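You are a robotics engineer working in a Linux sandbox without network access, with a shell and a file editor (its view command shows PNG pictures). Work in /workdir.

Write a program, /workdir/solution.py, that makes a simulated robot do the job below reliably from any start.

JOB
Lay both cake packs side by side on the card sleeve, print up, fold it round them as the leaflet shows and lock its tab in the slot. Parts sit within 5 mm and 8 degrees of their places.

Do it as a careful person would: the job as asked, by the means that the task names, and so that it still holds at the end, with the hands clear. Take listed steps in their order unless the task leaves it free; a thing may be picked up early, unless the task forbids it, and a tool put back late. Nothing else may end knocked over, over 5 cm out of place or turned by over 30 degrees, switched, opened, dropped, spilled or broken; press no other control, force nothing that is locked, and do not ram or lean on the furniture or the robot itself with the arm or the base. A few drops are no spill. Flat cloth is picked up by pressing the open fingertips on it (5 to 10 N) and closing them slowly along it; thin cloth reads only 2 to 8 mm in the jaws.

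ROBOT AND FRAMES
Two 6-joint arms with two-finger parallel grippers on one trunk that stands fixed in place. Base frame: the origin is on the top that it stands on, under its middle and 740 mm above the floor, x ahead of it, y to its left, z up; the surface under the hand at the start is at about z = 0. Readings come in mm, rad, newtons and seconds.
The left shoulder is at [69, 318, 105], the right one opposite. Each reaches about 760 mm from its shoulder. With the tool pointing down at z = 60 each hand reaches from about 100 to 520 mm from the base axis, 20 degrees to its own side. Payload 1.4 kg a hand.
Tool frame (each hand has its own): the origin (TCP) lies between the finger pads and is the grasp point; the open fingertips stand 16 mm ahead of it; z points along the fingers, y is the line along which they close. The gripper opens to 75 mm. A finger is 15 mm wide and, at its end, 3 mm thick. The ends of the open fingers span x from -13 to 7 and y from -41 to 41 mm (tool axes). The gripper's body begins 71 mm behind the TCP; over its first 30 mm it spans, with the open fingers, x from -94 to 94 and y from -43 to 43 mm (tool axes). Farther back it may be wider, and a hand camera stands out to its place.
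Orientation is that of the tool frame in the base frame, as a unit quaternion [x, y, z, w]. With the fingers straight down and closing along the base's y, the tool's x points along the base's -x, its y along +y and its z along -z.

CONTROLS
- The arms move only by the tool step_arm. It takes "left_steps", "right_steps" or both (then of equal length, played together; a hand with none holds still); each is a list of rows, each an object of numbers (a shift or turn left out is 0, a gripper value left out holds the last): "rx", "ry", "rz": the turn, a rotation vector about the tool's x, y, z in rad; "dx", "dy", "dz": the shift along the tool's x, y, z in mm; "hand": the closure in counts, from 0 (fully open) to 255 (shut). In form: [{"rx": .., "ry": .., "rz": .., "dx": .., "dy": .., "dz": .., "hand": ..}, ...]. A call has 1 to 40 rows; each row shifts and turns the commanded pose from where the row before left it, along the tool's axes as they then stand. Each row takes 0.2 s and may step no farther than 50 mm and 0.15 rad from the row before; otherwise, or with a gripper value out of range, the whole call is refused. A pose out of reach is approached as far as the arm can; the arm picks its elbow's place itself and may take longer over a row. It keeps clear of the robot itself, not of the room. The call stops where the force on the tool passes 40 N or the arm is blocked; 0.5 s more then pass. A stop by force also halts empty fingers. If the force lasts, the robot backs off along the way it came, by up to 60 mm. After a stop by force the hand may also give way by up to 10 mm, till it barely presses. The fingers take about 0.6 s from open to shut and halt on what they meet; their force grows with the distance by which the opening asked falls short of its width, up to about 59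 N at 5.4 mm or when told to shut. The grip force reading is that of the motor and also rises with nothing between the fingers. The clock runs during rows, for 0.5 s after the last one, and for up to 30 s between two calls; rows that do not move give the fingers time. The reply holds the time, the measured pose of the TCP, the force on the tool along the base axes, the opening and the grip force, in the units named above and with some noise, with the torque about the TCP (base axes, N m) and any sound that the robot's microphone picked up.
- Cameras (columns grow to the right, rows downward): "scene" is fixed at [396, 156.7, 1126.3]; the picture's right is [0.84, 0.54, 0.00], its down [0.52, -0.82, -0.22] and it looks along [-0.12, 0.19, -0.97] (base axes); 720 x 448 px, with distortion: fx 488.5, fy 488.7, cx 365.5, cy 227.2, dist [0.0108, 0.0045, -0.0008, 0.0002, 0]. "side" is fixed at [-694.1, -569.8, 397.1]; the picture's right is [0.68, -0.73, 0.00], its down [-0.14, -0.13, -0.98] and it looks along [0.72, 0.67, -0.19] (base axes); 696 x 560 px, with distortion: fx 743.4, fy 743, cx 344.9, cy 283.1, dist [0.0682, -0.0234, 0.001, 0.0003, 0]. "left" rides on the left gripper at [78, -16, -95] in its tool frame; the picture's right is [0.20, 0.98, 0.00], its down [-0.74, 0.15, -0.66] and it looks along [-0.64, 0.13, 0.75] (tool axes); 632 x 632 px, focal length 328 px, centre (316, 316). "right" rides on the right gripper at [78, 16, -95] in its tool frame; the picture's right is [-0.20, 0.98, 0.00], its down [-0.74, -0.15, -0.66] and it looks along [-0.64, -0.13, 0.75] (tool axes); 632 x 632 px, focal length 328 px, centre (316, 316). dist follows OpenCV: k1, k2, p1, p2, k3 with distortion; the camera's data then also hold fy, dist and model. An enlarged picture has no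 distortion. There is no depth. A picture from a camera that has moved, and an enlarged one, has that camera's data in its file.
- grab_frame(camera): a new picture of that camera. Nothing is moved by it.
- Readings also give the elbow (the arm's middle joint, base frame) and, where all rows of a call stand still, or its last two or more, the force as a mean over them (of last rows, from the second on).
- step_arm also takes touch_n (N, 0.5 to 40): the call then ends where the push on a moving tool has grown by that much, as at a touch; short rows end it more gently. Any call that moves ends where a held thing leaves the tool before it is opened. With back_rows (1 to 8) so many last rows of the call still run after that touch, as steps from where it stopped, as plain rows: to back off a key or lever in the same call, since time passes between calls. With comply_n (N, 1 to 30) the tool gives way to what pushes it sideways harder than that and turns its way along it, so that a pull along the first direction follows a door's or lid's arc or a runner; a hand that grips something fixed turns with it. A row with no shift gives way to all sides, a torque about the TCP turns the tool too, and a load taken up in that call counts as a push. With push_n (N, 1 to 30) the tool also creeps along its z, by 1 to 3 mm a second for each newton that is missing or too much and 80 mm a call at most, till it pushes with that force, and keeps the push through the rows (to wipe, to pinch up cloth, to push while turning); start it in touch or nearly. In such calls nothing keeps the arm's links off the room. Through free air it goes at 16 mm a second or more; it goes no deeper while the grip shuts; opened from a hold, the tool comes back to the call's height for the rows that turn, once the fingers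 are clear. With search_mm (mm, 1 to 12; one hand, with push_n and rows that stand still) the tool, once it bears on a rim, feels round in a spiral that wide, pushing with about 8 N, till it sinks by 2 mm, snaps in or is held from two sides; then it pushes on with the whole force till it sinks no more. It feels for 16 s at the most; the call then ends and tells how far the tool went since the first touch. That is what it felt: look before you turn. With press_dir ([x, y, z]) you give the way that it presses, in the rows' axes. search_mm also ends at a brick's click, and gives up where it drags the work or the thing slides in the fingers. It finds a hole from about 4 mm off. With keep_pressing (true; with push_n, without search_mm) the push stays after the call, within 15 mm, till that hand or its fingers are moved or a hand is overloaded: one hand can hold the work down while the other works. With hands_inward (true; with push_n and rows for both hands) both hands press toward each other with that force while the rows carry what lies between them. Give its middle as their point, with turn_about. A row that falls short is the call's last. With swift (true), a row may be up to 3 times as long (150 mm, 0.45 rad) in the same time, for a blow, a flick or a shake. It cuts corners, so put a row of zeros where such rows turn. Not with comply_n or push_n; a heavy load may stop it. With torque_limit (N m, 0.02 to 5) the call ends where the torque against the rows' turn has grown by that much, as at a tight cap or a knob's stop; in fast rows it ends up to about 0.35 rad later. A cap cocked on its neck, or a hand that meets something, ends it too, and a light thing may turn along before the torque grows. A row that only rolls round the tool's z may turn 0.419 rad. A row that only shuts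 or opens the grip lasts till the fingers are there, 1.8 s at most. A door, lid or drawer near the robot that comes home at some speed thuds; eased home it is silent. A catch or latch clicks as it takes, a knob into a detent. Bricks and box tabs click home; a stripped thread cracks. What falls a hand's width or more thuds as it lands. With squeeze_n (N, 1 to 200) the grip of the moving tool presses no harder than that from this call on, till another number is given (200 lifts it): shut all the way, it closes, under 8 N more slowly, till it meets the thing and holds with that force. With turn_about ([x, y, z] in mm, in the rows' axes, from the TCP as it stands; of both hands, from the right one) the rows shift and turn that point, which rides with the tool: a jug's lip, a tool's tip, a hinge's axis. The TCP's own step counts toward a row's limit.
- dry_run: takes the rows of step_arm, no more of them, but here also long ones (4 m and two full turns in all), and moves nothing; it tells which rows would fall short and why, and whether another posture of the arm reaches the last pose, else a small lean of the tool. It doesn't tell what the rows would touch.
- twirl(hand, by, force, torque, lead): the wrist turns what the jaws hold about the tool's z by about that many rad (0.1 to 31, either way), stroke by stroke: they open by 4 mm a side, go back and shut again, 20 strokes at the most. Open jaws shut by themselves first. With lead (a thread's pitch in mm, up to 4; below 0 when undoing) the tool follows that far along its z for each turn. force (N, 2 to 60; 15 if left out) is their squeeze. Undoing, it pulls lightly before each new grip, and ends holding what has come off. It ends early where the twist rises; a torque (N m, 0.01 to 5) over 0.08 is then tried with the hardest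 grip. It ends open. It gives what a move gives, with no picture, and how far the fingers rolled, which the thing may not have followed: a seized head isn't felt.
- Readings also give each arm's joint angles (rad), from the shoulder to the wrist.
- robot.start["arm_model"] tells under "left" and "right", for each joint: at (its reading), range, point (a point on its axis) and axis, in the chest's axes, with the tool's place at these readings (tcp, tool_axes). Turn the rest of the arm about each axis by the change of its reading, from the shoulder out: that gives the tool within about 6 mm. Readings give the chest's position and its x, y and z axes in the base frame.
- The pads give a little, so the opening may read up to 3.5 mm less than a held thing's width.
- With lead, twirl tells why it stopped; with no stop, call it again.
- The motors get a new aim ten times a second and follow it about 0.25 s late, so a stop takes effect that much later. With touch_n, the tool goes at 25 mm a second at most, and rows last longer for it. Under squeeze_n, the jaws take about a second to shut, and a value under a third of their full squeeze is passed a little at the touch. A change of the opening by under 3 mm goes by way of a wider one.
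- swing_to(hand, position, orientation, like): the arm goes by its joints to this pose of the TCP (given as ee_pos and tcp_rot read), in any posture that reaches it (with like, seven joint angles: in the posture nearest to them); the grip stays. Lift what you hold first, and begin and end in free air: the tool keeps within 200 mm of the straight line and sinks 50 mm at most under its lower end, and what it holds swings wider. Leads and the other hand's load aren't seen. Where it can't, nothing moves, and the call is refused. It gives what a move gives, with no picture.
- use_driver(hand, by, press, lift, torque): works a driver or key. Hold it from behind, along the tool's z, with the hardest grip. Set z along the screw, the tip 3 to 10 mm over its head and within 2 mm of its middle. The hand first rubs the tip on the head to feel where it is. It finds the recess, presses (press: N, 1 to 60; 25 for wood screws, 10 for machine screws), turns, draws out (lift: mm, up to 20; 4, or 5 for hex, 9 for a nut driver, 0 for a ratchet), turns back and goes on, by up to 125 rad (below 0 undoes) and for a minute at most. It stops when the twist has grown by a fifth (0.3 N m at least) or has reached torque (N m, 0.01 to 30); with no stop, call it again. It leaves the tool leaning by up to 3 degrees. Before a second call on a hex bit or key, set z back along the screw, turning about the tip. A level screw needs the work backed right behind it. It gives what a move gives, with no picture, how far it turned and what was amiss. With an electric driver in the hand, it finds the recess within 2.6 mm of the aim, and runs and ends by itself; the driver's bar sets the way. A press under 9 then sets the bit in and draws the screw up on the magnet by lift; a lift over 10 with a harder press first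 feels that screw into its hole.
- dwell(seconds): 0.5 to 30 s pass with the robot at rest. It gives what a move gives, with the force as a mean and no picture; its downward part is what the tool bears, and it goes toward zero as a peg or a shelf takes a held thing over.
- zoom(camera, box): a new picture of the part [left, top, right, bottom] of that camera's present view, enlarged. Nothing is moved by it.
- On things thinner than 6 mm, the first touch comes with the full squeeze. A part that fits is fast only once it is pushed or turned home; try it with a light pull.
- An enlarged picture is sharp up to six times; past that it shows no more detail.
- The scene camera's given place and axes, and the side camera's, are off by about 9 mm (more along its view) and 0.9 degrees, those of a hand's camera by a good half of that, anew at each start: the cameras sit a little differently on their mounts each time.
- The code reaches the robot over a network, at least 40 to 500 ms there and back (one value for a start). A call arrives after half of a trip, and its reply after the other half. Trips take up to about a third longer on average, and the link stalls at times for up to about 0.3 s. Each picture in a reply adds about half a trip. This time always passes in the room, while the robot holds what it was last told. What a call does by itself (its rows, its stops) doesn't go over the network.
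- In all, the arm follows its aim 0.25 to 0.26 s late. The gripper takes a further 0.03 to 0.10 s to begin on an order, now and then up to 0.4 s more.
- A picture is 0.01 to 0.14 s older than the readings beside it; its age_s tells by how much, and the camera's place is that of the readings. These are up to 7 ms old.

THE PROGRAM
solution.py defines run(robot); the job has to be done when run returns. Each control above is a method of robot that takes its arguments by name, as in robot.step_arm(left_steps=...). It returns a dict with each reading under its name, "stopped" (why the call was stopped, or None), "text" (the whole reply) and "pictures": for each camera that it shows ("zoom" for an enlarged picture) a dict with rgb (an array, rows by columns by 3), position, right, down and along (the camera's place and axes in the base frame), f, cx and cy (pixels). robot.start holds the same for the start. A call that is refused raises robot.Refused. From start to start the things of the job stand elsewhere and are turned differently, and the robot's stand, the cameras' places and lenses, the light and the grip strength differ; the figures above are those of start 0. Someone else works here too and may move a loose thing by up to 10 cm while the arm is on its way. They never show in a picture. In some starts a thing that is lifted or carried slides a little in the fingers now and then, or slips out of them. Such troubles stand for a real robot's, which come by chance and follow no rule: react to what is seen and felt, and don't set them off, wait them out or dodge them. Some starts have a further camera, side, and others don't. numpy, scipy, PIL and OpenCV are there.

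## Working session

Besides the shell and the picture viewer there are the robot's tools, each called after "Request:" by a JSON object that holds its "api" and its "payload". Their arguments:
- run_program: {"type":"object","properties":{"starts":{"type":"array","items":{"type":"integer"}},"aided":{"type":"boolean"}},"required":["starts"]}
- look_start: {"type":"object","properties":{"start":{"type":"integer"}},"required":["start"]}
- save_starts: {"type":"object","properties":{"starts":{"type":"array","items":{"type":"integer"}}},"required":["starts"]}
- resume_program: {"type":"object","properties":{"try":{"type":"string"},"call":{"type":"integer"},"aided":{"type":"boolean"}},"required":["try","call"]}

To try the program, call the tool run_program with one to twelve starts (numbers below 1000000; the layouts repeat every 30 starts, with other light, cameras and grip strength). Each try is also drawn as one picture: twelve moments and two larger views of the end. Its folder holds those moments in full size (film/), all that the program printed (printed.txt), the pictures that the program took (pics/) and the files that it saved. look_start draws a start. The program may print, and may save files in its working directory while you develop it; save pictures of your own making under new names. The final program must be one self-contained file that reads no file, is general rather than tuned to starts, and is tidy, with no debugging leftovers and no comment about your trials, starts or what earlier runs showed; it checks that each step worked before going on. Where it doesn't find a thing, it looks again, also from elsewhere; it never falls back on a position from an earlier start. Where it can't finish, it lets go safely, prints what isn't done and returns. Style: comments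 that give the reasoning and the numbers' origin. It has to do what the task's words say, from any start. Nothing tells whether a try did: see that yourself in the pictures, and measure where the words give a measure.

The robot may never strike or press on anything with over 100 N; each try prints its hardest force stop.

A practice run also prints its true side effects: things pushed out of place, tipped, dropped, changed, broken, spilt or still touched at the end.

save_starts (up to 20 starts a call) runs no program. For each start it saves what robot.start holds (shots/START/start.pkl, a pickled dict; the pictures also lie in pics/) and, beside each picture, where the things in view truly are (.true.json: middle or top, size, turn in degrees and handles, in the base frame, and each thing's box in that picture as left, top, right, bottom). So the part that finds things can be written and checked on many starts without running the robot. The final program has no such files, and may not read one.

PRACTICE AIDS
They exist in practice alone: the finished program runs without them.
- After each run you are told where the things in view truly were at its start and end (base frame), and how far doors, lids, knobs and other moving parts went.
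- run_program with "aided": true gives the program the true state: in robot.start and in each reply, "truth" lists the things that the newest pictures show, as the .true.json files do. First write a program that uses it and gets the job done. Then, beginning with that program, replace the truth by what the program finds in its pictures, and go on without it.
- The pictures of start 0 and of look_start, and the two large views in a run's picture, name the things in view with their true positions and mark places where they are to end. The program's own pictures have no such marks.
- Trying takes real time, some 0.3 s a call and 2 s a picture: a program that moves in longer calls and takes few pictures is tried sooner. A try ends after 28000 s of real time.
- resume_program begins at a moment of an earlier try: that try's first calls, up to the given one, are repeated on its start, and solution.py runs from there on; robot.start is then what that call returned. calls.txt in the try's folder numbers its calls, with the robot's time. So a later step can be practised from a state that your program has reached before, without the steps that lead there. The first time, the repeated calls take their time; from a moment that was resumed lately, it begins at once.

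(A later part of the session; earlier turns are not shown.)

Request:
{"api": "run_program", "payload": {"starts": [60,61,62,63,64,65,66,67,68,69,70,71], "aided": true}}

```text
start 60: the program ran to its end; ended at 402 s after 178 calls; force stops 0; side effects: none; picture: runs/048_start60/film.png
truly, at the start (base frame, mm): card sleeve middle [189.0, 221.0, 1.0], turned 62.0 degrees; cake pack middle [286.0, 492.0, 20.0], turned 146.0 degrees; cake pack middle [434.0, 553.0, 20.0], turned -165.0 degrees; card sleeve tab wall middle [297.0, 425.0, 8.0], turned to 20.0 degrees (shut 90.0, open 0.0); card sleeve top panel middle [263.0, 360.0, 1.0], turned to -0.0 degrees (shut 90.0, open 0.0); twin pack leaflet middle [430.0, 24.0, 133.0], turned -122.0 degrees; card sleeve side wall middle [228.0, 294.0, 1.0], turned to -0.0 degrees (shut 90.0, open 0.0)
truly, at the end (base frame, mm): card sleeve middle [351.0, 425.0, 1.0], turned 109.0 degrees; cake pack middle [341.0, 454.0, 22.0], turned -161.0 degrees; cake pack middle [359.0, 407.0, 22.0], turned -161.0 degrees; card sleeve tab wall middle [366.0, 382.0, 23.0], turned to 90.8 degrees (shut 90.0, open 0.0); card sleeve top panel middle [349.0, 432.0, 45.0], turned to 90.1 degrees (shut 90.0, open 0.0); card sleeve side wall middle [332.0, 482.0, 23.0], turned to 89.8 degrees (shut 90.0, open 0.0); twin pack leaflet middle [430.0, 24.0, 133.0], turned -122.0 degrees
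truly, parts that move: card sleeve tab wall turns from 90 (shut) to 0 (open) degrees: 20 at the start, 19.9 to 138.4 on the way, 90.8 at the end; card sleeve top panel turns from 90 (shut) to 0 (open) degrees: -0 at the start, -0 to 90.1 on the way, 90.1 at the end; card sleeve side wall turns from 90 (shut) to 0 (open) degrees: -0 at the start, -0 to 98.4 on the way, 89.8 at the end
Setback: stopped in row 13 (left hand): the held thing left the tool; the commanded pose is now the measured one
Both packs are in the sleeve, and its tab is locked.
END 178 calls 738s T[351 425 109] f[90, 90, 91] P(30.7,0.0,22/90) P(-19.6,-1.7,22/90) | B[350 436 109] f[89 91 90] P(-19.1,-2.0,22/90) P(31.5,-0.1,22/90)

start 61: the program ran to its end; ended at 477 s after 222 calls; force stops 1, the hardest at 40 N; side effects: none; picture: runs/048_start61/film.png
truly, at the start (base frame, mm): card sleeve middle [219.0, 256.0, 1.0], turned -138.0 degrees; cake pack middle [213.0, 436.0, 20.0], turned -75.0 degrees; cake pack middle [415.0, 560.0, 20.0], turned 161.0 degrees; twin pack leaflet middle [342.0, 113.0, 133.0], turned -143.0 degrees; card sleeve side wall middle [158.0, 201.0, 1.0], turned to -0.0 degrees (shut 90.0, open 0.0)
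truly, at the end (base frame, mm): card sleeve middle [446.0, 528.0, 1.0], turned 131.0 degrees; cake pack middle [421.0, 551.0, 22.0], turned -139.0 degrees; cake pack middle [454.0, 513.0, 22.0], turned -139.0 degrees; card sleeve tab wall middle [475.0, 494.0, 23.0], turned to 84.6 degrees (shut 90.0, open 0.0); card sleeve top panel middle [439.0, 536.0, 44.0], turned to 95.3 degrees (shut 90.0, open 0.0); card sleeve side wall middle [405.0, 575.0, 23.0], turned to 84.6 degrees (shut 90.0, open 0.0); twin pack leaflet middle [342.0, 113.0, 133.0], turned -143.0 degrees
truly, parts that move: card sleeve side wall turns from 90 (shut) to 0 (open) degrees: -0 at the start, -0.1 to 91.9 on the way, 84.6 at the end; card sleeve top panel turns from 90 (shut) to 0 (open) degrees: -0 at the start, -0.2 to 95.3 on the way, 95.3 at the end; card sleeve tab wall turns from 90 (shut) to 0 (open) degrees: 20 at the start, 19.5 to 138.9 on the way, 84.6 at the end
Setback: stopped in row 19 (left hand): the force on the tool passed its limit at 40 N (the readings are from after the
Both packs are in the sleeve, and its tab is locked.
END 222 calls 864s T[446 528 131] f[85, 95, 85] P(33.8,3.8,22/90) P(-16.6,3.8,22/90) | B[446 537 131] f[84 96 85] P(-14.4,3.2,22/90) P(33.7,2.2,22/90)

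start 62: the program ran to its end; ended at 393 s after 179 calls; force stops 0; side effects: none; picture: runs/048_start62/film.png
truly, at the start (base frame, mm): card sleeve middle [250.0, 296.0, 1.0], turned -127.0 degrees; cake pack middle [483.0, 383.0, 20.0], turned -76.0 degrees; cake pack middle [332.0, 540.0, 20.0], turned 88.0 degrees; twin pack leaflet middle [453.0, 71.0, 133.0], turned -140.0 degrees; card sleeve side wall middle [201.0, 230.0, 1.0], turned to -0.0 degrees (shut 90.0, open 0.0); card sleeve tab wall middle [112.0, 111.0, 8.0], turned to 20.0 degrees (shut 90.0, open 0.0)
truly, at the end (base frame, mm): card sleeve middle [377.0, 430.0, 1.0], turned 117.0 degrees; cake pack middle [384.0, 415.0, 22.0], turned -153.0 degrees; cake pack middle [360.0, 459.0, 22.0], turned 27.0 degrees; card sleeve tab wall middle [397.0, 390.0, 23.0], turned to 85.5 degrees (shut 90.0, open 0.0); card sleeve top panel middle [372.0, 440.0, 44.0], turned to 95.2 degrees (shut 90.0, open 0.0); twin pack leaflet middle [453.0, 71.0, 133.0], turned -140.0 degrees; card sleeve side wall middle [348.0, 486.0, 23.0], turned to 84.7 degrees (shut 90.0, open 0.0)
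truly, parts that move: card sleeve side wall turns from 90 (shut) to 0 (open) degrees: -0 at the start, -0 to 91.7 on the way, 84.7 at the end; card sleeve tab wall turns from 90 (shut) to 0 (open) degrees: 20 at the start, 19.7 to 138.6 on the way, 85.5 at the end; card sleeve top panel turns from 90 (shut) to 0 (open) degrees: -0 at the start, -0.1 to 95.2 on the way, 95.2 at the end
Both packs are in the sleeve, and its tab is locked.
END 179 calls 759s T[377 430 117] f[85, 95, 86] P(-16.5,0.6,22/90) P(33.6,2.0,22/90) | B[382 436 117] f[84 95 86] P(-16.2,-0.7,22/90) P(34.2,1.4,22/90)

start 63: the program ran to its end; ended at 467 s after 209 calls; force stops 0; side effects: none; picture: runs/048_start63/film.png
truly, at the start (base frame, mm): card sleeve middle [201.0, 216.0, 1.0], turned 155.0 degrees; cake pack middle [332.0, 318.0, 20.0], turned 144.0 degrees; cake pack middle [359.0, 499.0, 20.0], turned 102.0 degrees; twin pack leaflet middle [411.0, 16.0, 133.0], turned -137.0 degrees; card sleeve tab wall middle [-10.0, 312.0, 8.0], turned to 20.0 degrees (shut 90.0, open 0.0); card sleeve top panel middle [57.0, 282.0, 1.0], turned to -0.0 degrees (shut 90.0, open 0.0); card sleeve side wall middle [126.0, 251.0, 1.0], turned to -0.0 degrees (shut 90.0, open 0.0)
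truly, at the end (base frame, mm): card sleeve middle [387.0, 413.0, 1.0], turned 114.0 degrees; cake pack middle [390.0, 398.0, 22.0], turned -156.0 degrees; cake pack middle [371.0, 444.0, 22.0], turned 24.0 degrees; card sleeve top panel middle [382.0, 424.0, 44.0], turned to 96.9 degrees (shut 90.0, open 0.0); card sleeve side wall middle [361.0, 471.0, 23.0], turned to 83.0 degrees (shut 90.0, open 0.0); card sleeve tab wall middle [404.0, 373.0, 23.0], turned to 84.0 degrees (shut 90.0, open 0.0); twin pack leaflet middle [411.0, 16.0, 133.0], turned -137.0 degrees
truly, parts that move: card sleeve tab wall turns from 90 (shut) to 0 (open) degrees: 20 at the start, 19.8 to 139.6 on the way, 84 at the end; card sleeve top panel turns from 90 (shut) to 0 (open) degrees: -0 at the start, -0.2 to 96.9 on the way, 96.9 at the end; card sleeve side wall turns from 90 (shut) to 0 (open) degrees: -0 at the start, -0 to 90.2 on the way, 83 at the end
Both packs are in the sleeve, and its tab is locked.
END 209 calls 790s T[387 413 114] f[83, 97, 84] P(-14.9,3.4,22/90) P(34.8,2.0,22/90) | B[397 406 114] f[83 97 83] P(-15.1,2.6,22/90) P(34.9,1.0,22/90)

start 64: the program ran to its end; ended at 393 s after 179 calls; force stops 0; side effects: none; picture: runs/048_start64/film.png
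truly, at the start (base frame, mm): card sleeve middle [164.0, 120.0, 1.0], turned 137.0 degrees; cake pack middle [219.0, 402.0, 20.0], turned 127.0 degrees; cake pack middle [367.0, 496.0, 20.0], turned 102.0 degrees; twin pack leaflet middle [356.0, -5.0, 133.0], turned -129.0 degrees; card sleeve tab wall middle [-4.0, 278.0, 8.0], turned to 20.0 degrees (shut 90.0, open 0.0); card sleeve top panel middle [50.0, 228.0, 1.0], turned to -0.0 degrees (shut 90.0, open 0.0); card sleeve side wall middle [104.0, 176.0, 1.0], turned to -0.0 degrees (shut 90.0, open 0.0)
truly, at the end (base frame, mm): card sleeve middle [474.0, 490.0, 1.0], turned 119.0 degrees; cake pack middle [481.0, 474.0, 22.0], turned -151.0 degrees; cake pack middle [456.0, 518.0, 22.0], turned 29.0 degrees; card sleeve tab wall middle [495.0, 451.0, 23.0], turned to 86.2 degrees (shut 90.0, open 0.0); card sleeve top panel middle [469.0, 499.0, 44.0], turned to 94.0 degrees (shut 90.0, open 0.0); card sleeve side wall middle [443.0, 544.0, 23.0], turned to 85.9 degrees (shut 90.0, open 0.0); twin pack leaflet middle [356.0, -5.0, 133.0], turned -129.0 degrees
truly, parts that move: card sleeve tab wall turns from 90 (shut) to 0 (open) degrees: 20 at the start, 19.9 to 140.4 on the way, 86.2 at the end; card sleeve top panel turns from 90 (shut) to 0 (open) degrees: -0 at the start, -0.4 to 94 on the way, 94 at the end; card sleeve side wall turns from 90 (shut) to 0 (open) degrees: -0 at the start, -0 to 93.3 on the way, 85.9 at the end
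Both packs are in the sleeve, and its tab is locked.
END 179 calls 738s T[474 490 119] f[86, 94, 86] P(-17.4,1.6,22/90) P(33.2,2.2,22/90) | B[472 486 119] f[85 94 86] P(33.2,1.2,22/90) P(-17.4,0.6,22/90)

start 65: the program ran to its end; ended at 488 s after 207 calls; force stops 0; side effects: none; picture: runs/048_start65/film.png
truly, at the start (base frame, mm): card sleeve middle [158.0, -167.0, 1.0], turned -158.0 degrees; cake pack middle [213.0, -332.0, 20.0], turned 93.0 degrees; cake pack middle [-4.0, -537.0, 20.0], turned -65.0 degrees; card sleeve side wall middle [81.0, -197.0, 1.0], turned to -0.0 degrees (shut 90.0, open 0.0); card sleeve top panel middle [11.0, -225.0, 1.0], turned to -0.0 degrees (shut 90.0, open 0.0)
truly, at the end (base frame, mm): card sleeve middle [166.0, -632.0, 1.0], turned -165.0 degrees; cake pack middle [180.0, -626.0, 22.0], turned 105.0 degrees; cake pack middle [132.0, -639.0, 22.0], turned -75.0 degrees
truly, parts that move: card sleeve side wall turns from 90 (shut) to 0 (open) degrees: -0 at the start, -0.1 to 92.4 on the way, 82.8 at the end; card sleeve top panel turns from 90 (shut) to 0 (open) degrees: -0 at the start, -0.1 to 97.1 on the way, 97.1 at the end; card sleeve tab wall turns from 90 (shut) to 0 (open) degrees: 20 at the start, 19.9 to 140.9 on the way, 82.2 at the end
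Both packs are in the sleeve, and its tab is locked.
END 207 calls 839s T[ 166 -632 -165] f[83, 97, 82] P(-15.1,-2.2,22/90) P(34.7,-2.0,22/90) | B[ 161 -613 -166] f[82 97 81] P(-15.3,-0.9,22/90) P(35.1,-1.2,22/90)

start 66: the program ran to its end; ended at 548 s after 257 calls; force stops 0; side effects: none; picture: runs/048_start66/film.png
truly, at the start (base frame, mm): card sleeve middle [128.0, 173.0, 1.0], turned 151.0 degrees; cake pack middle [243.0, 302.0, 20.0], turned 51.0 degrees; cake pack middle [396.0, 431.0, 20.0], turned 111.0 degrees; twin pack leaflet middle [428.0, 34.0, 133.0], turned -130.0 degrees; card sleeve top panel middle [-10.0, 249.0, 1.0], turned to -0.0 degrees (shut 90.0, open 0.0); card sleeve tab wall middle [-75.0, 285.0, 8.0], turned to 20.0 degrees (shut 90.0, open 0.0); card sleeve side wall middle [55.0, 213.0, 1.0], turned to -0.0 degrees (shut 90.0, open 0.0)
truly, at the end (base frame, mm): card sleeve middle [407.0, 444.0, 1.0], turned 116.0 degrees; cake pack middle [414.0, 431.0, 22.0], turned 26.0 degrees; cake pack middle [391.0, 475.0, 22.0], turned 26.0 degrees; card sleeve tab wall middle [426.0, 405.0, 23.0], turned to 82.3 degrees (shut 90.0, open 0.0); twin pack leaflet middle [428.0, 34.0, 133.0], turned -130.0 degrees; card sleeve top panel middle [401.0, 455.0, 44.0], turned to 96.9 degrees (shut 90.0, open 0.0); card sleeve side wall middle [379.0, 501.0, 23.0], turned to 83.0 degrees (shut 90.0, open 0.0)
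truly, parts that move: card sleeve top panel turns from 90 (shut) to 0 (open) degrees: -0 at the start, -0.1 to 96.9 on the way, 96.9 at the end; card sleeve tab wall turns from 90 (shut) to 0 (open) degrees: 20 at the start, 19.5 to 138.7 on the way, 82.3 at the end; card sleeve side wall turns from 90 (shut) to 0 (open) degrees: -0 at the start, -0.1 to 94 on the way, 83 at the end
Setback: stopped in row 9 (left hand): the held thing left the tool; the commanded pose is now the measured one
Setback: stopped in row 12 (left hand): the held thing left the tool; the commanded pose is now the measured one
Both packs are in the sleeve, and its tab is locked.
END 257 calls 969s T[407 444 116] f[83, 97, 82] P(-14.8,-0.6,22/90) P(34.9,0.8,22/90) | B[398 433 116] f[83 97 81] P(34.5,0.2,22/90) P(-14.8,-1.6,22/90)

start 67: the program ran to its end; ended at 418 s after 214 calls; force stops 0; side effects: none; picture: runs/048_start67/film.png
truly, at the start (base frame, mm): card sleeve middle [228.0, 298.0, 1.0], turned -139.0 degrees; cake pack middle [355.0, 376.0, 20.0], turned -132.0 degrees; cake pack middle [304.0, 477.0, 20.0], turned 171.0 degrees; card sleeve side wall middle [166.0, 244.0, 1.0], turned to -0.0 degrees (shut 90.0, open 0.0); card sleeve top panel middle [109.0, 194.0, 1.0], turned to -0.0 degrees (shut 90.0, open 0.0); twin pack leaflet middle [455.0, 112.0, 133.0], turned -140.0 degrees; card sleeve tab wall middle [54.0, 146.0, 8.0], turned to 20.0 degrees (shut 90.0, open 0.0)
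truly, at the end (base frame, mm): card sleeve middle [452.0, 518.0, 1.0], turned 126.0 degrees; cake pack middle [434.0, 547.0, 22.0], turned -144.0 degrees; cake pack middle [463.0, 507.0, 22.0], turned -144.0 degrees; twin pack leaflet middle [455.0, 112.0, 133.0], turned -140.0 degrees; card sleeve tab wall middle [478.0, 483.0, 23.0], turned to 84.3 degrees (shut 90.0, open 0.0); card sleeve top panel middle [445.0, 528.0, 44.0], turned to 96.8 degrees (shut 90.0, open 0.0); card sleeve side wall middle [415.0, 569.0, 23.0], turned to 83.0 degrees (shut 90.0, open 0.0)
truly, parts that move: card sleeve side wall turns from 90 (shut) to 0 (open) degrees: -0 at the start, -0 to 95.7 on the way, 83 at the end; card sleeve top panel turns from 90 (shut) to 0 (open) degrees: -0 at the start, -0.2 to 96.8 on the way, 96.8 at the end; card sleeve tab wall turns from 90 (shut) to 0 (open) degrees: 20 at the start, 19.5 to 138.5 on the way, 84.3 at the end
Both packs are in the sleeve, and its tab is locked.
END 214 calls 753s T[452 518 126] f[83, 97, 84] P(34.0,-2.5,22/90) P(-15.4,-2.4,22/90) | B[461 508 125] f[82 97 84] P(-14.4,-2.5,22/90) P(35.4,-2.4,22/90)

start 68: the program ran to its end; ended at 453 s after 203 calls; force stops 0; side effects: none; picture: runs/048_start68/film.png
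truly, at the start (base frame, mm): card sleeve middle [200.0, 241.0, 1.0], turned -107.0 degrees; cake pack middle [395.0, 307.0, 20.0], turned 55.0 degrees; cake pack middle [434.0, 450.0, 20.0], turned 152.0 degrees; card sleeve tab wall middle [132.0, 20.0, 8.0], turned to 20.0 degrees (shut 90.0, open 0.0); twin pack leaflet middle [438.0, 64.0, 133.0], turned -147.0 degrees; card sleeve side wall middle [176.0, 162.0, 1.0], turned to -0.0 degrees (shut 90.0, open 0.0); card sleeve top panel middle [153.0, 90.0, 1.0], turned to -0.0 degrees (shut 90.0, open 0.0)
truly, at the end (base frame, mm): card sleeve middle [445.0, 503.0, 1.0], turned 137.0 degrees; cake pack middle [460.0, 492.0, 22.0], turned 47.0 degrees; cake pack middle [422.0, 525.0, 22.0], turned -134.0 degrees; card sleeve side wall middle [401.0, 544.0, 23.0], turned to 89.5 degrees (shut 90.0, open 0.0); card sleeve top panel middle [439.0, 508.0, 44.0], turned to 90.5 degrees (shut 90.0, open 0.0); twin pack leaflet middle [438.0, 64.0, 133.0], turned -147.0 degrees; card sleeve tab wall middle [478.0, 471.0, 23.0], turned to 89.9 degrees (shut 90.0, open 0.0)
truly, parts that move: card sleeve tab wall turns from 90 (shut) to 0 (open) degrees: 20 at the start, 19.5 to 138.6 on the way, 89.9 at the end; card sleeve side wall turns from 90 (shut) to 0 (open) degrees: -0 at the start, -0.1 to 101.2 on the way, 89.5 at the end; card sleeve top panel turns from 90 (shut) to 0 (open) degrees: -0 at the start, -0.2 to 90.5 on the way, 90.5 at the end
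Both packs are in the sleeve, and its tab is locked.
END 203 calls 799s T[445 503 137] f[90, 90, 90] P(-18.5,-2.2,22/90) P(31.8,-0.4,22/89) | B[436 494 137] f[90 90 90] P(-18.8,-2.7,22/90) P(31.8,-0.9,22/89)

start 69: the program ran to its end; ended at 358 s after 182 calls; force stops 0; side effects: none; picture: runs/048_start69/film.png
truly, at the start (base frame, mm): card sleeve middle [246.0, 214.0, 1.0], turned 110.0 degrees; cake pack middle [336.0, 496.0, 20.0], turned -83.0 degrees; cake pack middle [422.0, 401.0, 20.0], turned 33.0 degrees; card sleeve tab wall middle [167.0, 431.0, 8.0], turned to 20.0 degrees (shut 90.0, open 0.0); card sleeve top panel middle [192.0, 362.0, 1.0], turned to -0.0 degrees (shut 90.0, open 0.0); card sleeve side wall middle [218.0, 292.0, 1.0], turned to -0.0 degrees (shut 90.0, open 0.0); twin pack leaflet middle [456.0, 87.0, 133.0], turned -135.0 degrees
truly, at the end (base frame, mm): card sleeve middle [408.0, 443.0, 1.0], turned 115.0 degrees; cake pack middle [392.0, 474.0, 22.0], turned -156.0 degrees; cake pack middle [413.0, 427.0, 22.0], turned 25.0 degrees; card sleeve top panel middle [403.0, 453.0, 44.0], turned to 95.1 degrees (shut 90.0, open 0.0); card sleeve side wall middle [382.0, 500.0, 23.0], turned to 84.8 degrees (shut 90.0, open 0.0); twin pack leaflet middle [456.0, 87.0, 133.0], turned -135.0 degrees; card sleeve tab wall middle [426.0, 403.0, 23.0], turned to 85.1 degrees (shut 90.0, open 0.0)
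truly, parts that move: card sleeve tab wall turns from 90 (shut) to 0 (open) degrees: 20 at the start, 19.9 to 139.4 on the way, 85.1 at the end; card sleeve top panel turns from 90 (shut) to 0 (open) degrees: -0 at the start, -0.1 to 95.1 on the way, 95.1 at the end; card sleeve side wall turns from 90 (shut) to 0 (open) degrees: -0 at the start, -0 to 95.6 on the way, 84.8 at the end
Both packs are in the sleeve, and its tab is locked.
END 182 calls 664s T[408 443 115] f[85, 95, 85] P(34.9,1.4,22/89) P(-16.6,2.2,22/90) | B[405 438 115] f[84 96 85] P(34.7,0.6,22/89) P(-16.3,1.1,22/90)

start 70: the program ran to its end; ended at 373 s after 179 calls; force stops 0; side effects: none; picture: runs/048_start70/film.png
truly, at the start (base frame, mm): card sleeve middle [264.0, 242.0, 1.0], turned -121.0 degrees; cake pack middle [182.0, 392.0, 20.0], turned 175.0 degrees; cake pack middle [377.0, 577.0, 20.0], turned 57.0 degrees; twin pack leaflet middle [372.0, 39.0, 133.0], turned -122.0 degrees; card sleeve tab wall middle [145.0, 44.0, 8.0], turned to 20.0 degrees (shut 90.0, open 0.0); card sleeve top panel middle [183.0, 107.0, 1.0], turned to -0.0 degrees (shut 90.0, open 0.0)
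truly, at the end (base frame, mm): card sleeve middle [452.0, 524.0, 1.0], turned 141.0 degrees; cake pack middle [463.0, 513.0, 22.0], turned -129.0 degrees; cake pack middle [423.0, 544.0, 22.0], turned 51.0 degrees; card sleeve side wall middle [403.0, 564.0, 23.0], turned to 82.9 degrees (shut 90.0, open 0.0); card sleeve top panel middle [442.0, 532.0, 44.0], turned to 97.0 degrees (shut 90.0, open 0.0); twin pack leaflet middle [372.0, 39.0, 133.0], turned -122.0 degrees; card sleeve tab wall middle [486.0, 496.0, 23.0], turned to 82.2 degrees (shut 90.0, open 0.0)
truly, parts that move: card sleeve tab wall turns from 90 (shut) to 0 (open) degrees: 20 at the start, 19.6 to 138 on the way, 82.2 at the end; card sleeve top panel turns from 90 (shut) to 0 (open) degrees: -0 at the start, -0.1 to 97 on the way, 97 at the end; card sleeve side wall turns from 90 (shut) to 0 (open) degrees: -0 at the start, -0 to 91.8 on the way, 82.9 at the end
Both packs are in the sleeve, and its tab is locked.
END 179 calls 721s T[452 524 141] f[83, 97, 82] P(-15.5,1.6,22/90) P(35.1,2.7,22/90) | B[477 521 141] f[82 97 82] P(34.9,1.7,22/90) P(-15.5,0.8,22/90)

start 71: the program ran to its end; ended at 483 s after 262 calls; force stops 0; side effects: none; picture: runs/048_start71/film.png
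truly, at the start (base frame, mm): card sleeve middle [201.0, 391.0, 1.0], turned -87.0 degrees; cake pack middle [434.0, 418.0, 20.0], turned 125.0 degrees; cake pack middle [571.0, 410.0, 20.0], turned -53.0 degrees; card sleeve side wall middle [205.0, 309.0, 1.0], turned to -0.0 degrees (shut 90.0, open 0.0); twin pack leaflet middle [324.0, 27.0, 133.0], turned -130.0 degrees; card sleeve top panel middle [209.0, 233.0, 1.0], turned to -0.0 degrees (shut 90.0, open 0.0); card sleeve tab wall middle [212.0, 160.0, 8.0], turned to 20.0 degrees (shut 90.0, open 0.0)
truly, at the end (base frame, mm): card sleeve middle [434.0, 500.0, 1.0], turned 136.0 degrees; cake pack middle [409.0, 525.0, 22.0], turned -134.0 degrees; cake pack middle [445.0, 490.0, 22.0], turned 46.0 degrees; card sleeve tab wall middle [465.0, 470.0, 24.0], turned to 84.4 degrees (shut 90.0, open 0.0); card sleeve top panel middle [425.0, 509.0, 45.0], turned to 96.7 degrees (shut 90.0, open 0.0); card sleeve side wall middle [389.0, 545.0, 23.0], turned to 82.8 degrees (shut 90.0, open 0.0); twin pack leaflet middle [324.0, 27.0, 133.0], turned -130.0 degrees
truly, parts that move: card sleeve side wall turns from 90 (shut) to 0 (open) degrees: -0 at the start, -0.1 to 95.7 on the way, 82.8 at the end; card sleeve top panel turns from 90 (shut) to 0 (open) degrees: -0 at the start, -0.1 to 96.7 on the way, 96.7 at the end; card sleeve tab wall turns from 90 (shut) to 0 (open) degrees: 20 at the start, 19.3 to 138.5 on the way, 84.4 at the end
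Both packs are in the sleeve, and its tab is locked.
END 262 calls 863s T[434 500 136] f[83, 97, 84] P(35.3,-0.6,22/90) P(-14.9,-0.4,22/90) | B[438 503 136] f[82 97 84] P(35.3,-1.0,22/90) P(-15.2,-1.5,22/90)
```

```bash
cd /workdir; wc -l src/*; ls runs | tail -30; grep -n -i "stop\|force" runs/048_start61/log.txt | head -40
```

```text
   182 src/a_geometry.py
   261 src/b_things.py
   378 src/c_belief.py
   398 src/d_plans.py
   109 src/e_motion.py
   270 src/f_cell.py
   467 src/g_job.py
  2065 total
045_start20
045_start21
045_start22
045_start23
045_start24
046_start21
047_start16
047_start21
047_start23
047_start25
047_start26
047_start27
047_start28
047_start29
047_start36
047_start37
047_start38
047_start41
048_start60
048_start61
048_start62
048_start63
048_start64
048_start65
048_start66
048_start67
048_start68
048_start69
048_start70
048_start71
51:Setback: stopped in row 19 (left hand): the force on the tool passed its limit at 40 N (the readings are from after the stop); the commanded pose is now the measured one
```

```bash
cd /workdir; cat src/g_job.py
```

```text
# ------------------------------------------------------------------------------------ the job

GAP = 7.0       # left between the packs at first, for the finger that sets the second one down
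STAGGER = 23.0  # so far below the one on the top, a fingertip has good leverage on the tab wall
LOCKED_FOLDS, SPRUNG_FOLDS = rad([86.0, 94.0, 86.0]), rad([55.0, 55.0, 72.0])
RESTING_FOLDS = [CURLED_FOLDS, FLAT_FOLDS, rad([3, 3, 66]), rad([22, 15, 66]), SPRUNG_FOLDS, LOCKED_FOLDS]


class Job(Cell):
    """The steps of the job. Each looks at how things stand, so it can be begun again."""

    creased = False

    def sleeve(self):
        return self.belief.things()[SLEEVE]

    def camera_side(self):
        """The hand works from the side of the sleeve that its arm is on."""
        return np.sign(placed(inv(self.sleeve()), [[*self.room.base, 0]])[0, Y])

    def hand_at(self, x, z, lean, tilt, finger=0.0):
        return self.sleeve() @ hand_at(x, z, lean, tilt, self.camera_side(), finger=finger)

    def on_sleeve(self, pack):
        """A pack's x and y in the sleeve's frame, and its angle from lying crosswise."""
        x, y, yaw = spot_of(inv(self.sleeve()) @ self.belief.things()[pack])
        return np.array([x, y, wrapped(yaw - np.pi / 2, np.pi)])

    def disturb(self, mm, degrees):
        """Allow for the sleeve having moved so much, and the packs on it by a third of that."""
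        for thing, share in (SLEEVE, 1), (PACKS[0], 1 / 3), (PACKS[1], 1 / 3):
            self.belief.loosen(thing, share * mm, share * degrees)

    # ---- sliding the sleeve

    def bring_sleeve(self):
        """Slide the flat sleeve to a place where the hand has room for the whole fold."""
        for strokes in range(36):
            sleeve, *packs = self.belief.spots()
            path, aside = self.slides.plan(sleeve, packs)
            here, there = self.room.folding_room(path[[0, -1]])[0]
            gap = max(sleeve_to_pack(sleeve, pack) for pack in packs)
            if gap > 22 and here > max(min(there - 5 - strokes, 24), 0):
                return
            if aside:
                self.carry(PACKS[aside[0][0]], inv(self.sleeve()) @ flat(aside[0][1]))
            else:
                self.slide(SLEEVE, self.slides.stroke(path, packs), *SLEEVE_PRESSES)
        raise Setback('the sleeve does not get to a place with room for folding')

    def slide(self, thing, spots, presses, width, newtons):
        """Slide a thing through these spots under the two fingertips, as far as they have room."""
        moves = inv(flat(spots[0])) @ flat(spots)
        tools = flat(spots)[:, None] @ presses
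        # The friction on the table, about 0.4 of the push, would tip the soft wrist.
        ways = np.gradient(placed(tools, FINGERTIPS), axis=0)
        pushes = DOWN + 0.4 * (ways / (norm(ways, axis=-1, keepdims=True) + 0.01)).mean(-2)
        boxes = self.boxes(set(PACKS) - {thing})
        room = np.stack([self.room.pressing_room(tools, width, n * pushes, boxes) for n in newtons], 1)
        room[0] = np.minimum(room[0], [self.room.pressing_room(tools[0], width, n * DOWN) for n in newtons])
        room[0] = np.minimum(room[0], self.room.room_for(shift(z=30) @ tools[0], width))
        room = np.minimum.accumulate(room)
        merit = ((np.minimum(room, 15) + 15 * (room > -3)).clip(0).sum(0)
                 * np.linspace(1, 0.7, len(presses)) * np.power(newtons, 0.4)[:, None])
        hard, way = np.unravel_index(merit.argmax(), merit.shape)
        press, done = presses[way], room[:, hard, way] > -3
        if done.sum() < 2:
            raise Setback(f'the fingers cannot get at {NAMES[thing]}')
        self.travel_to(shift(z=30) @ flat(spots[0]) @ press, width)
        self.glance()
        if thing in self.doubted:
            raise Setback(f'{NAMES[thing]} is not where it was')
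        if Slides.apart(spots[0], self.belief.spots()[thing]) > 12:
            return
        start = self.belief.things()[thing]
        pressed = self.press(start @ press, newtons[hard])
        try:
            self.glide(start @ moves[done] @ inv(start) @ pressed, force=newtons[hard] * pushes[done, way])
        finally:
            slid = spot_of(inv(start) @ self.tool() @ inv(pressed) @ start)
            self.belief.put(thing, start @ flat(slid))
            self.belief.loosen(thing, 5 + 0.1 * norm(slid[:2]) + 20 * abs(slid[2]), 3 + 15 * abs(slid[2]))
        self.debug(('stroke', spot_of(moves[done][-1]), slid, newtons[hard], way))
        self.draw_back()
        self.look([thing])

    # ---- laying the packs

    def drag_out(self, pack):
        """Drag a pack that no grip fits to where the hand has room."""
        spot, other = self.belief.spots()[[pack, 3 - pack]]
        angle, length = rad(np.arange(0, 360, 15)), np.arange(0, 125, 5)[:, None]
        spots = spot + length[..., None] * np.c_[np.cos(angle), np.sin(angle), 0 * angle]
        free = self.room.resting_room(spots, other)
        merit = np.minimum(self.room.upright_room(spots), 30) + np.minimum(free, 15) - length / 20
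        merit[~np.logical_and.accumulate(free > np.minimum(free[0], 0) - 3) | (length < 20)] = -np.inf
        last, way = np.unravel_index(merit.argmax(), merit.shape)
        if not last:
            raise Setback('a pack is out of reach')
        self.slide(pack, spots[:last + 1, way], *PACK_PRESSES)

    def choose_grip(self, pack, place):
        """A grip and opening that fit where the pack is and is to go, and the place for it."""
        T, places = self.belief.things()[pack], place @ turn(Z, np.array([0, np.pi]))
        q = self.room.joints_for(T @ GRIPS)
        there = self.room.joints_for((self.sleeve() @ places)[:, None] @ GRIPS)
        room = np.minimum(self.room.gripping_room(T, GRIPS),
                          self.room.gripping_room(self.sleeve() @ places, GRIPS))
        merit = np.minimum(room, 30) - 20 * AWKWARD - 2 * np.nan_to_num(norm(there - q, axis=-1))
        # A leaning grip tips the pack a little: good enough to park it, not to lay it in place.
        merit[(room < -4) | (place[Z, 3] > CARD / 2) & (AWKWARD > 1)] = -np.inf
        widths = np.array([OPEN, 64, 56])
        others = self.boxes(set(PACKS) - {pack})
        beside = np.array([self.room.clearance(q, width, others) for width in widths])
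        merit = merit + (2 * np.minimum(beside, 0) + widths[:, None] / 4)[:, None]
        width, way, grip = np.unravel_index(merit.argmax(), merit.shape)
        if not np.isfinite(merit.max()):
            return None
        return GRIPS[grip], widths[width], places[way]

    def pick_up(self, pack, place):
        """Grip a pack and lift it. Returns its place, turned the way that suits the grip."""
        for _ in range(4):
            choice, before = self.choose_grip(pack, place), self.belief.spots()[pack]
            if choice is None:
                return None
            grip, width, turned = choice
            self.travel_to(shift(z=HOVER - GRIP_HEIGHT) @ self.belief.things()[pack] @ grip, width)
            # The last look comes this late, because someone may have moved it meanwhile.
            if pack not in self.glance():
                self.rise(40)
                self.look([pack])
            if norm((self.belief.spots()[pack] - before) * [1, 1, 60]) < 8:
                break
        T = self.belief.things()[pack]
        self.go(shift(z=HOVER - GRIP_HEIGHT - 6) @ T @ grip)
        self.arm.settle(1.2 if width < OPEN else 3)
        self.go(T @ grip, 8)
        self.belief.loosen(pack, 2, 2)
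        if self.tool()[Z, 3] > (T @ grip)[Z, 3] + 9:
            raise Setback('the fingers came down on something')
        self.arm.settle(2.5)
        self.arm.grip(0, squeeze=15)
        if not self.holds_pack():
            self.belief.loosen(pack, 20, 10)
            raise Setback('the fingers did not get the pack')
        # The pads centre it and line it up; along them it stays as it lay.
        held = vector_of(inv(grip) @ inv(T) @ self.tool()) * [1, 0, 1, 0, 1, 0]
        self.belief.put(pack, inv(grip @ pose(held)), [5, 0.5, 3, 0.02, 0.07, 0.02])
        self.belief.held = pack
        self.rise(24, 8)
        return turned

    def holds_pack(self):
        # The pads give, so a pack reads up to 3.5 mm less than its width; held askew it reads more.
        return PACK[Y] - 4.5 < self.arm.width < PACK[Y] + 10

    def check_hold(self):
        if not self.holds_pack():
            raise Setback('the pack slipped out of the fingers')

    def release(self, height, width, spread=2.0):
        """Open the hand and rise. The pack is then below it, to within about `spread` mm."""
        pack, T = self.belief.held, self.tool() @ self.load()
        self.belief.held = None
        self.belief.put(pack, shift(z=height) @ flat(spot_of(T)), [spread, spread, 0, 0, 0, spread / 50])
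        self.arm.grip(width)
        self.rise(HOVER - GRIP_HEIGHT, 6)

    def carry(self, pack, place, aside=0.0):
        """Move a pack to this pose in the sleeve's frame, coming in from `aside` along its x."""
        turned = self.pick_up(pack, place)
        if turned is None:
            sleeve, *packs = self.belief.spots()
            cost, spot = self.slides.parking(packs[pack - 1], packs[2 - pack], sleeve[None])
            if cost == np.inf or place[Z, 3] < CARD / 2:
                return self.drag_out(pack)
            return self.carry(pack, inv(self.sleeve()) @ flat(spot))

        def over(height, x=0.0):
            return self.sleeve() @ shift(x, 0, height) @ turned @ inv(self.load())

        self.check_hold()
        self.travel_to(over(22, aside))
        self.check_hold()
        self.glance()
        self.go(over(22))
        self.arm.settle()
        self.go(over(5), 6)
        self.arm.settle(0.9)
        self.check_hold()
        self.go(over(-2), 3)
        self.release(place[Z, 3], PACK[Y] + (4 if aside else 12))
        self.belief.loosen(SLEEVE, 1, 0.5)
        if pack not in self.glance():
            self.look([pack])

    def lies_at(self, pack, x, play=2.5):
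        return (np.abs(self.on_sleeve(pack) - [x, 0, 0]) < [play, 2.1, rad(4)]).all()

    def lay_packs(self):
        """Lay the packs crosswise on the base panel, the one next to the hinges first."""
        places = PACK_PLACES + [GAP / 2, -GAP / 2]
        for _ in range(8):
            first, second = sorted(PACKS, key=lambda pack: norm(self.on_sleeve(pack)[:2] - [36, 0]))
            if self.lies_at(first, places[0] - 1.5, 4) and self.lies_at(second, places[1] + 1.5, 4):
                return
            if self.lies_at(first, places[0]):
                x = self.on_sleeve(first)[X] - PACK[Y] - GAP
                self.carry(second, shift(x, 0, CARD) @ turn(Z, np.pi / 2), aside=-15)
            else:
                self.carry(first, shift(places[0], 0, CARD) @ turn(Z, np.pi / 2))
        raise Setback('the packs do not come to lie in their places')

    def pack_places(self):
        return sorted((self.on_sleeve(pack)[X] for pack in PACKS), reverse=True)

    def packs_within(self, along, across, degrees):
        """Whether both packs are so near (mm along and across the sleeve) to their places."""
        spots = np.array(sorted(map(self.on_sleeve, PACKS), key=lambda spot: -spot[X]))
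        spots[:, X] -= PACK_PLACES
        return (np.abs(spots) < [along, across, rad(degrees)]).all()

    def inspect(self):
        """Measure the packs against the sleeve's lip, which most other views hide."""
        self.travel_to(self.hand_at(*INSPECTING), OPEN)
        if len(self.glance()) < 3:
            raise Setback('packs and sleeve cannot be made out')

    def snug_packs(self):
        """Draw the packs together and off the slot. The folded walls do the last mm or two."""
        for _ in range(3):
            near, far = self.pack_places()
            if near - far < PACK[Y] + 3 or far > PACK_PLACES[1] - 1:
                break
            # One fingertip bears on each pack, and closing the hand slides both inward.
            tool = self.hand_at((near + far) / 2, CARD + PACK[Z], 90, 10)
            self.travel_to(shift(z=16) @ tool, OPEN)
            self.press(tool, 5)
            self.arm.grip(OPEN - (near - far - PACK[Y]) - 2)
            self.rise(20, 6)
            self.belief.loosen(SLEEVE, 2, 1)
            for pack in PACKS:
                self.belief.loosen(pack, 2.5, 1)
            self.inspect()

    # ---- folding

    def see_folds(self, guesses):
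        """Measure the hinges, which are likely to be near one of these guesses."""
        self.belief.bend(guesses[0], 8)
        self.guesses = list(guesses)
        self.look([SLEEVE, *PACKS])

    def curled(self):
        """Whether the top stands steep enough to be pushed over, with its tab wall bent."""
        side, top, tab = np.degrees(self.belief.folds())
        return side + top > 48 and tab > 52

    def locked(self):
        return np.abs(self.belief.folds() - LOCKED_FOLDS).max() < rad(12)

    def crease(self):
        """Pinch the tab wall and bend the hinges so far that the card stays curled."""
        if self.curled():
            return
        folds = np.degrees(self.belief.folds())
        tilt = pinch_tilt(self.camera_side(), self.arm.side)
        lean = max(folds.sum(), PINCH_LEAN)

        def astride(along):
            # Opened by 26 mm, with the lower fingertip no nearer to the table than 3 mm.
            x, z, _ = on_panel(folds, 3, along)
            return self.hand_at(x, max(z, 3 + 13 * np.cos(rad(lean))), lean, tilt)

        self.travel_to(shift(z=25) @ astride(62), 26)
        self.creased = True
        self.go(astride(62))
        # The hand's errors are other ones in this slanting posture, so it looks once more.
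        self.glance([SLEEVE])
        self.debug(('astride', 62))
        folds = np.degrees(self.belief.folds())
        self.go(astride(45), 6)
        self.arm.settle()
        self.go(astride(18), 8)
        self.debug(('astride', 18))
        folds[2] += lean - folds.sum()
        self.go(self.hand_at(*on_panel(folds, 3, PINCH_DEPTH), tilt), 3, width=0, squeeze_n=200)
        self.arm.grip(0)
        # Card reads 1.1 to 1.4 mm in the jaws, and nothing reads 0.
        pinched = 0.5 < self.arm.width < 4
        self.debug(('pinched', 0))
        for goal in CREASING:
            if not 0.5 < self.arm.width < 4:
                break
            self.glide([self.hand_at(*on_panel(row, 3, PINCH_DEPTH), tilt)
                        for row in between([folds, goal], [2.5, 3, 6])])
            folds = np.array(goal, float)
        self.belief.bend(rad(folds), 8)
        self.debug(('creased', 0))
        self.arm.grip(30 if pinched else 20)
        self.go(self.hand_at(*on_panel(folds, 3, 75), tilt), 8)
        self.disturb(9, 4)
        self.see_folds(RESTING_FOLDS[:4])
        if not self.curled():
            raise Setback('the card does not stay curled')

    def tips_at(self, top, outer):
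        """The pose and opening with one fingertip at `top` and one at `outer` (x, z)."""
        across = np.subtract(top, outer)
        lean = 90 + np.degrees(np.arctan2(across[1], across[0]))
        return self.hand_at(*np.add(top, outer) / 2, lean, LOCK_TILT), norm(across)

    def move_tips(self, top, outer):
        tool, width = self.tips_at(top, outer)
        self.go(tool, 5, width if abs(width - self.arm.width) > 1 else None)

    def see_tab(self):
        """Where (x, z) the end of the tab is now."""
        self.disturb(2, 1)
        self.belief.bend(self.belief.folds().copy(), 4)
        if SLEEVE not in self.glance():
            raise Setback('the tab cannot be made out')
        return (panel_frames(self.belief.folds())[3] @ shift(PANELS[3] / 2 + TAB))[[X, Z], 3]

    def nip(self, width, narrower, lift):
        """Close the hand a little and lift it, with its fingertips still STAGGER apart in height."""
        tool = self.belief.tool(self.arm.goal)
        lean = np.arcsin(STAGGER / narrower) - np.arcsin(STAGGER / width)
        pivot = shift(*placed(tool, [[0, 0, TIP]])[0]) @ turn(Z, self.belief.spots()[SLEEVE, 2])
        self.go(shift(z=lift) @ pivot @ turn(Y, -lean) @ inv(pivot) @ tool, 4, narrower)

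    def tuck_in(self, width):
        """Lower the tab into the slot by sight. Returns whether it clicked."""
        # The arm can't make small sideways moves, but the opening can: each mm of closing
        # brings the tab 1.4 mm inward. It sinks 1.5 mm for each mm that the hand does.
        aim, self.arm.clicked = SLOT, False
        for _ in range(16):
            x, z = self.see_tab()
            self.debug(('tab', x, z, aim))
            if self.arm.clicked:
                break
            if z < 7.5 and abs(aim - x) < 0.8:
                hover = self.belief.tool(self.arm.goal)
                self.glide(shift(z=np.array([-0.4, -0.7, -0.7]) * z) @ hover,
                           force=np.outer([0, 0.5, 1], 3 * DOWN))
                if self.arm.clicked:
                    break
                aim -= np.clip(self.see_tab()[0] - SLOT, -1.5, 1.5)
                self.debug(('missed', aim))
                self.go(shift(z=1.5) @ hover, 3)
            elif z < CARD + 0.7:
                self.rise(max(self.arm.miss() - 3, 2.5))
            else:
                narrower = np.clip(width - np.clip((aim - x) / 1.4, -4, 4), 33, 62)
                self.nip(width, narrower, np.clip((5.5 - z) / 1.5, -8, 0))
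                width = narrower
        return self.arm.clicked

    def lock(self):
        """Push the curled card over the packs and steer the tab into the slot."""
        if self.locked():
            return
        self.crease()
        side, top = np.degrees(self.belief.folds()[:2])
        stages = [(side, top, np.interp(side + top, [48, 66, 160], [38, 50, 80]))]
        stages += [stage for stage in PUSHING_OVER if stage[0] + stage[1] > side + top + 10]
        self.travel_to(self.hand_at(*on_panel((side, top, 0), 2, 68, 28)[:2], stages[0][2], 36), 0)
        self.disturb(2, 1)
        self.belief.bend(SPRUNG_FOLDS, 8)
        self.glide([self.hand_at(*on_panel((side, top, 0), 2, 68, 3)[:2], lean, LOCK_TILT)
                    for side, top, lean in between([stages[0]] + stages, [2.5, 3, 3])])
        # One fingertip holds the top down, but still 12 mm above the packs so that the tab
        # clears the lip. The other opens, comes down outside the tab wall and bends it square.
        top = np.array([-5.0, 58.0])
        self.go(self.hand_at(*top, 88, LOCK_TILT), 5)
        self.arm.settle(2)
        self.glide([self.hand_at(*top, 88, LOCK_TILT, width / 2) for width in (20, 40, 58)], 58)
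        for outer in (-60, 47), (-55, 40), (-51, 36), (-48, top[1] - STAGGER):
            self.move_tips(top, outer)
        self.belief.bend(rad([82, 89, 86]), 5)
        clicked = self.tuck_in(norm(top - outer))
        self.go(self.hand_at(top[X], 52, 110, LOCK_TILT, 32), 6, width=64)
        self.go(self.hand_at(-28, 120, 110, LOCK_TILT, 32))
        self.see_folds([LOCKED_FOLDS, SPRUNG_FOLDS][::1 if clicked else -1])
        if not self.locked():
            raise Setback('the tab did not lock')

    def retire(self):
        self.step_aside(self.outline(PACKS))
        if not self.packs_within(5, 5, 8):
            print('Not done: a pack seems to lie over 5 mm or 8 degrees off its place.')

    def debug(self, tag):
        pass

    # ---- setbacks

    def draw_back(self):
        """Take the fingers 45 mm off the work: along themselves, or else where there is room."""
        tool = self.belief.tool(self.arm.goal)
        outward = np.r_[tool[:2, 3] - self.room.base, 0] / norm(tool[:2, 3] - self.room.base)
        ways = np.array([-tool[:3, Z] + DOWN / -2, -DOWN, outward - DOWN, -outward - DOWN])
        ways = ways / norm(ways, axis=-1, keepdims=True) * np.arange(0, 50, 9)[:, None, None]
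        tools = shift(*np.moveaxis(ways, -1, 0)) @ tool
        room = self.room.clearance(self.belief.readings_for(tools), self.arm.width)
        free = np.logical_and.accumulate(room > np.minimum(room[0], 0) - 3)
        way = free.sum(0).argmax()
        self.glide(tools[free[:, way], way])

    def let_go(self):
        """Set down what is held, and take the fingers off the work, as far as that goes."""
        if self.belief.held and self.holds_pack():
            with suppress(Setback):
                self.rise(-(self.tool() @ self.load())[Z, 3], 5)
        with suppress(Setback):
            if not self.belief.held:
                self.arm.grip(min(self.arm.width + 8, OPEN))
            elif self.holds_pack():
                self.release(CARD / 2, PACK[Y] + 12, 4)
            else:
                self.release(CARD / 2, OPEN, 15)
        if self.tool()[Z, 3] < (200 if self.creased else 80):
            with suppress(Setback):
                self.draw_back()

    def persist(self, step):
        """Do a step; after a setback let go, look at everything anew and try again."""
        for attempt in range(10):
            try:
                if attempt:
                    self.let_go()
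                    self.disturb(9, 4)
                    if self.creased:
                        self.guesses = [self.belief.folds().copy()] + RESTING_FOLDS
                    self.look([SLEEVE, *PACKS])
                return step(self)
            except (Setback, self.robot.Refused) as setback:
                print('Setback:', setback)
                if "robot's body" in str(setback):
                    self.room.wariness += 3
        raise Setback('it kept going wrong')

    def prepare(self):
        self.survey()
        self.slides = Slides(self.room)


def run(robot):
    steps = {'finding the things': Job.prepare, 'making room for the fold': Job.bring_sleeve,
             'laying the packs on the sleeve': Job.lay_packs,
             'drawing the packs together': Job.snug_packs, 'folding and locking': Job.lock,
             'taking the hand away': Job.retire}
    job, left = None, list(steps)
    try:
        job = Job(robot)
        for name, step in steps.items():
            job.persist(step)
            left.remove(name)
    except Setback as setback:
        print(f"Giving up, as {setback}. Not done: {', '.join(left)}.")
        if job:
            job.let_go()
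    else:
        print('Both packs are in the sleeve, and its tab is locked.')
```

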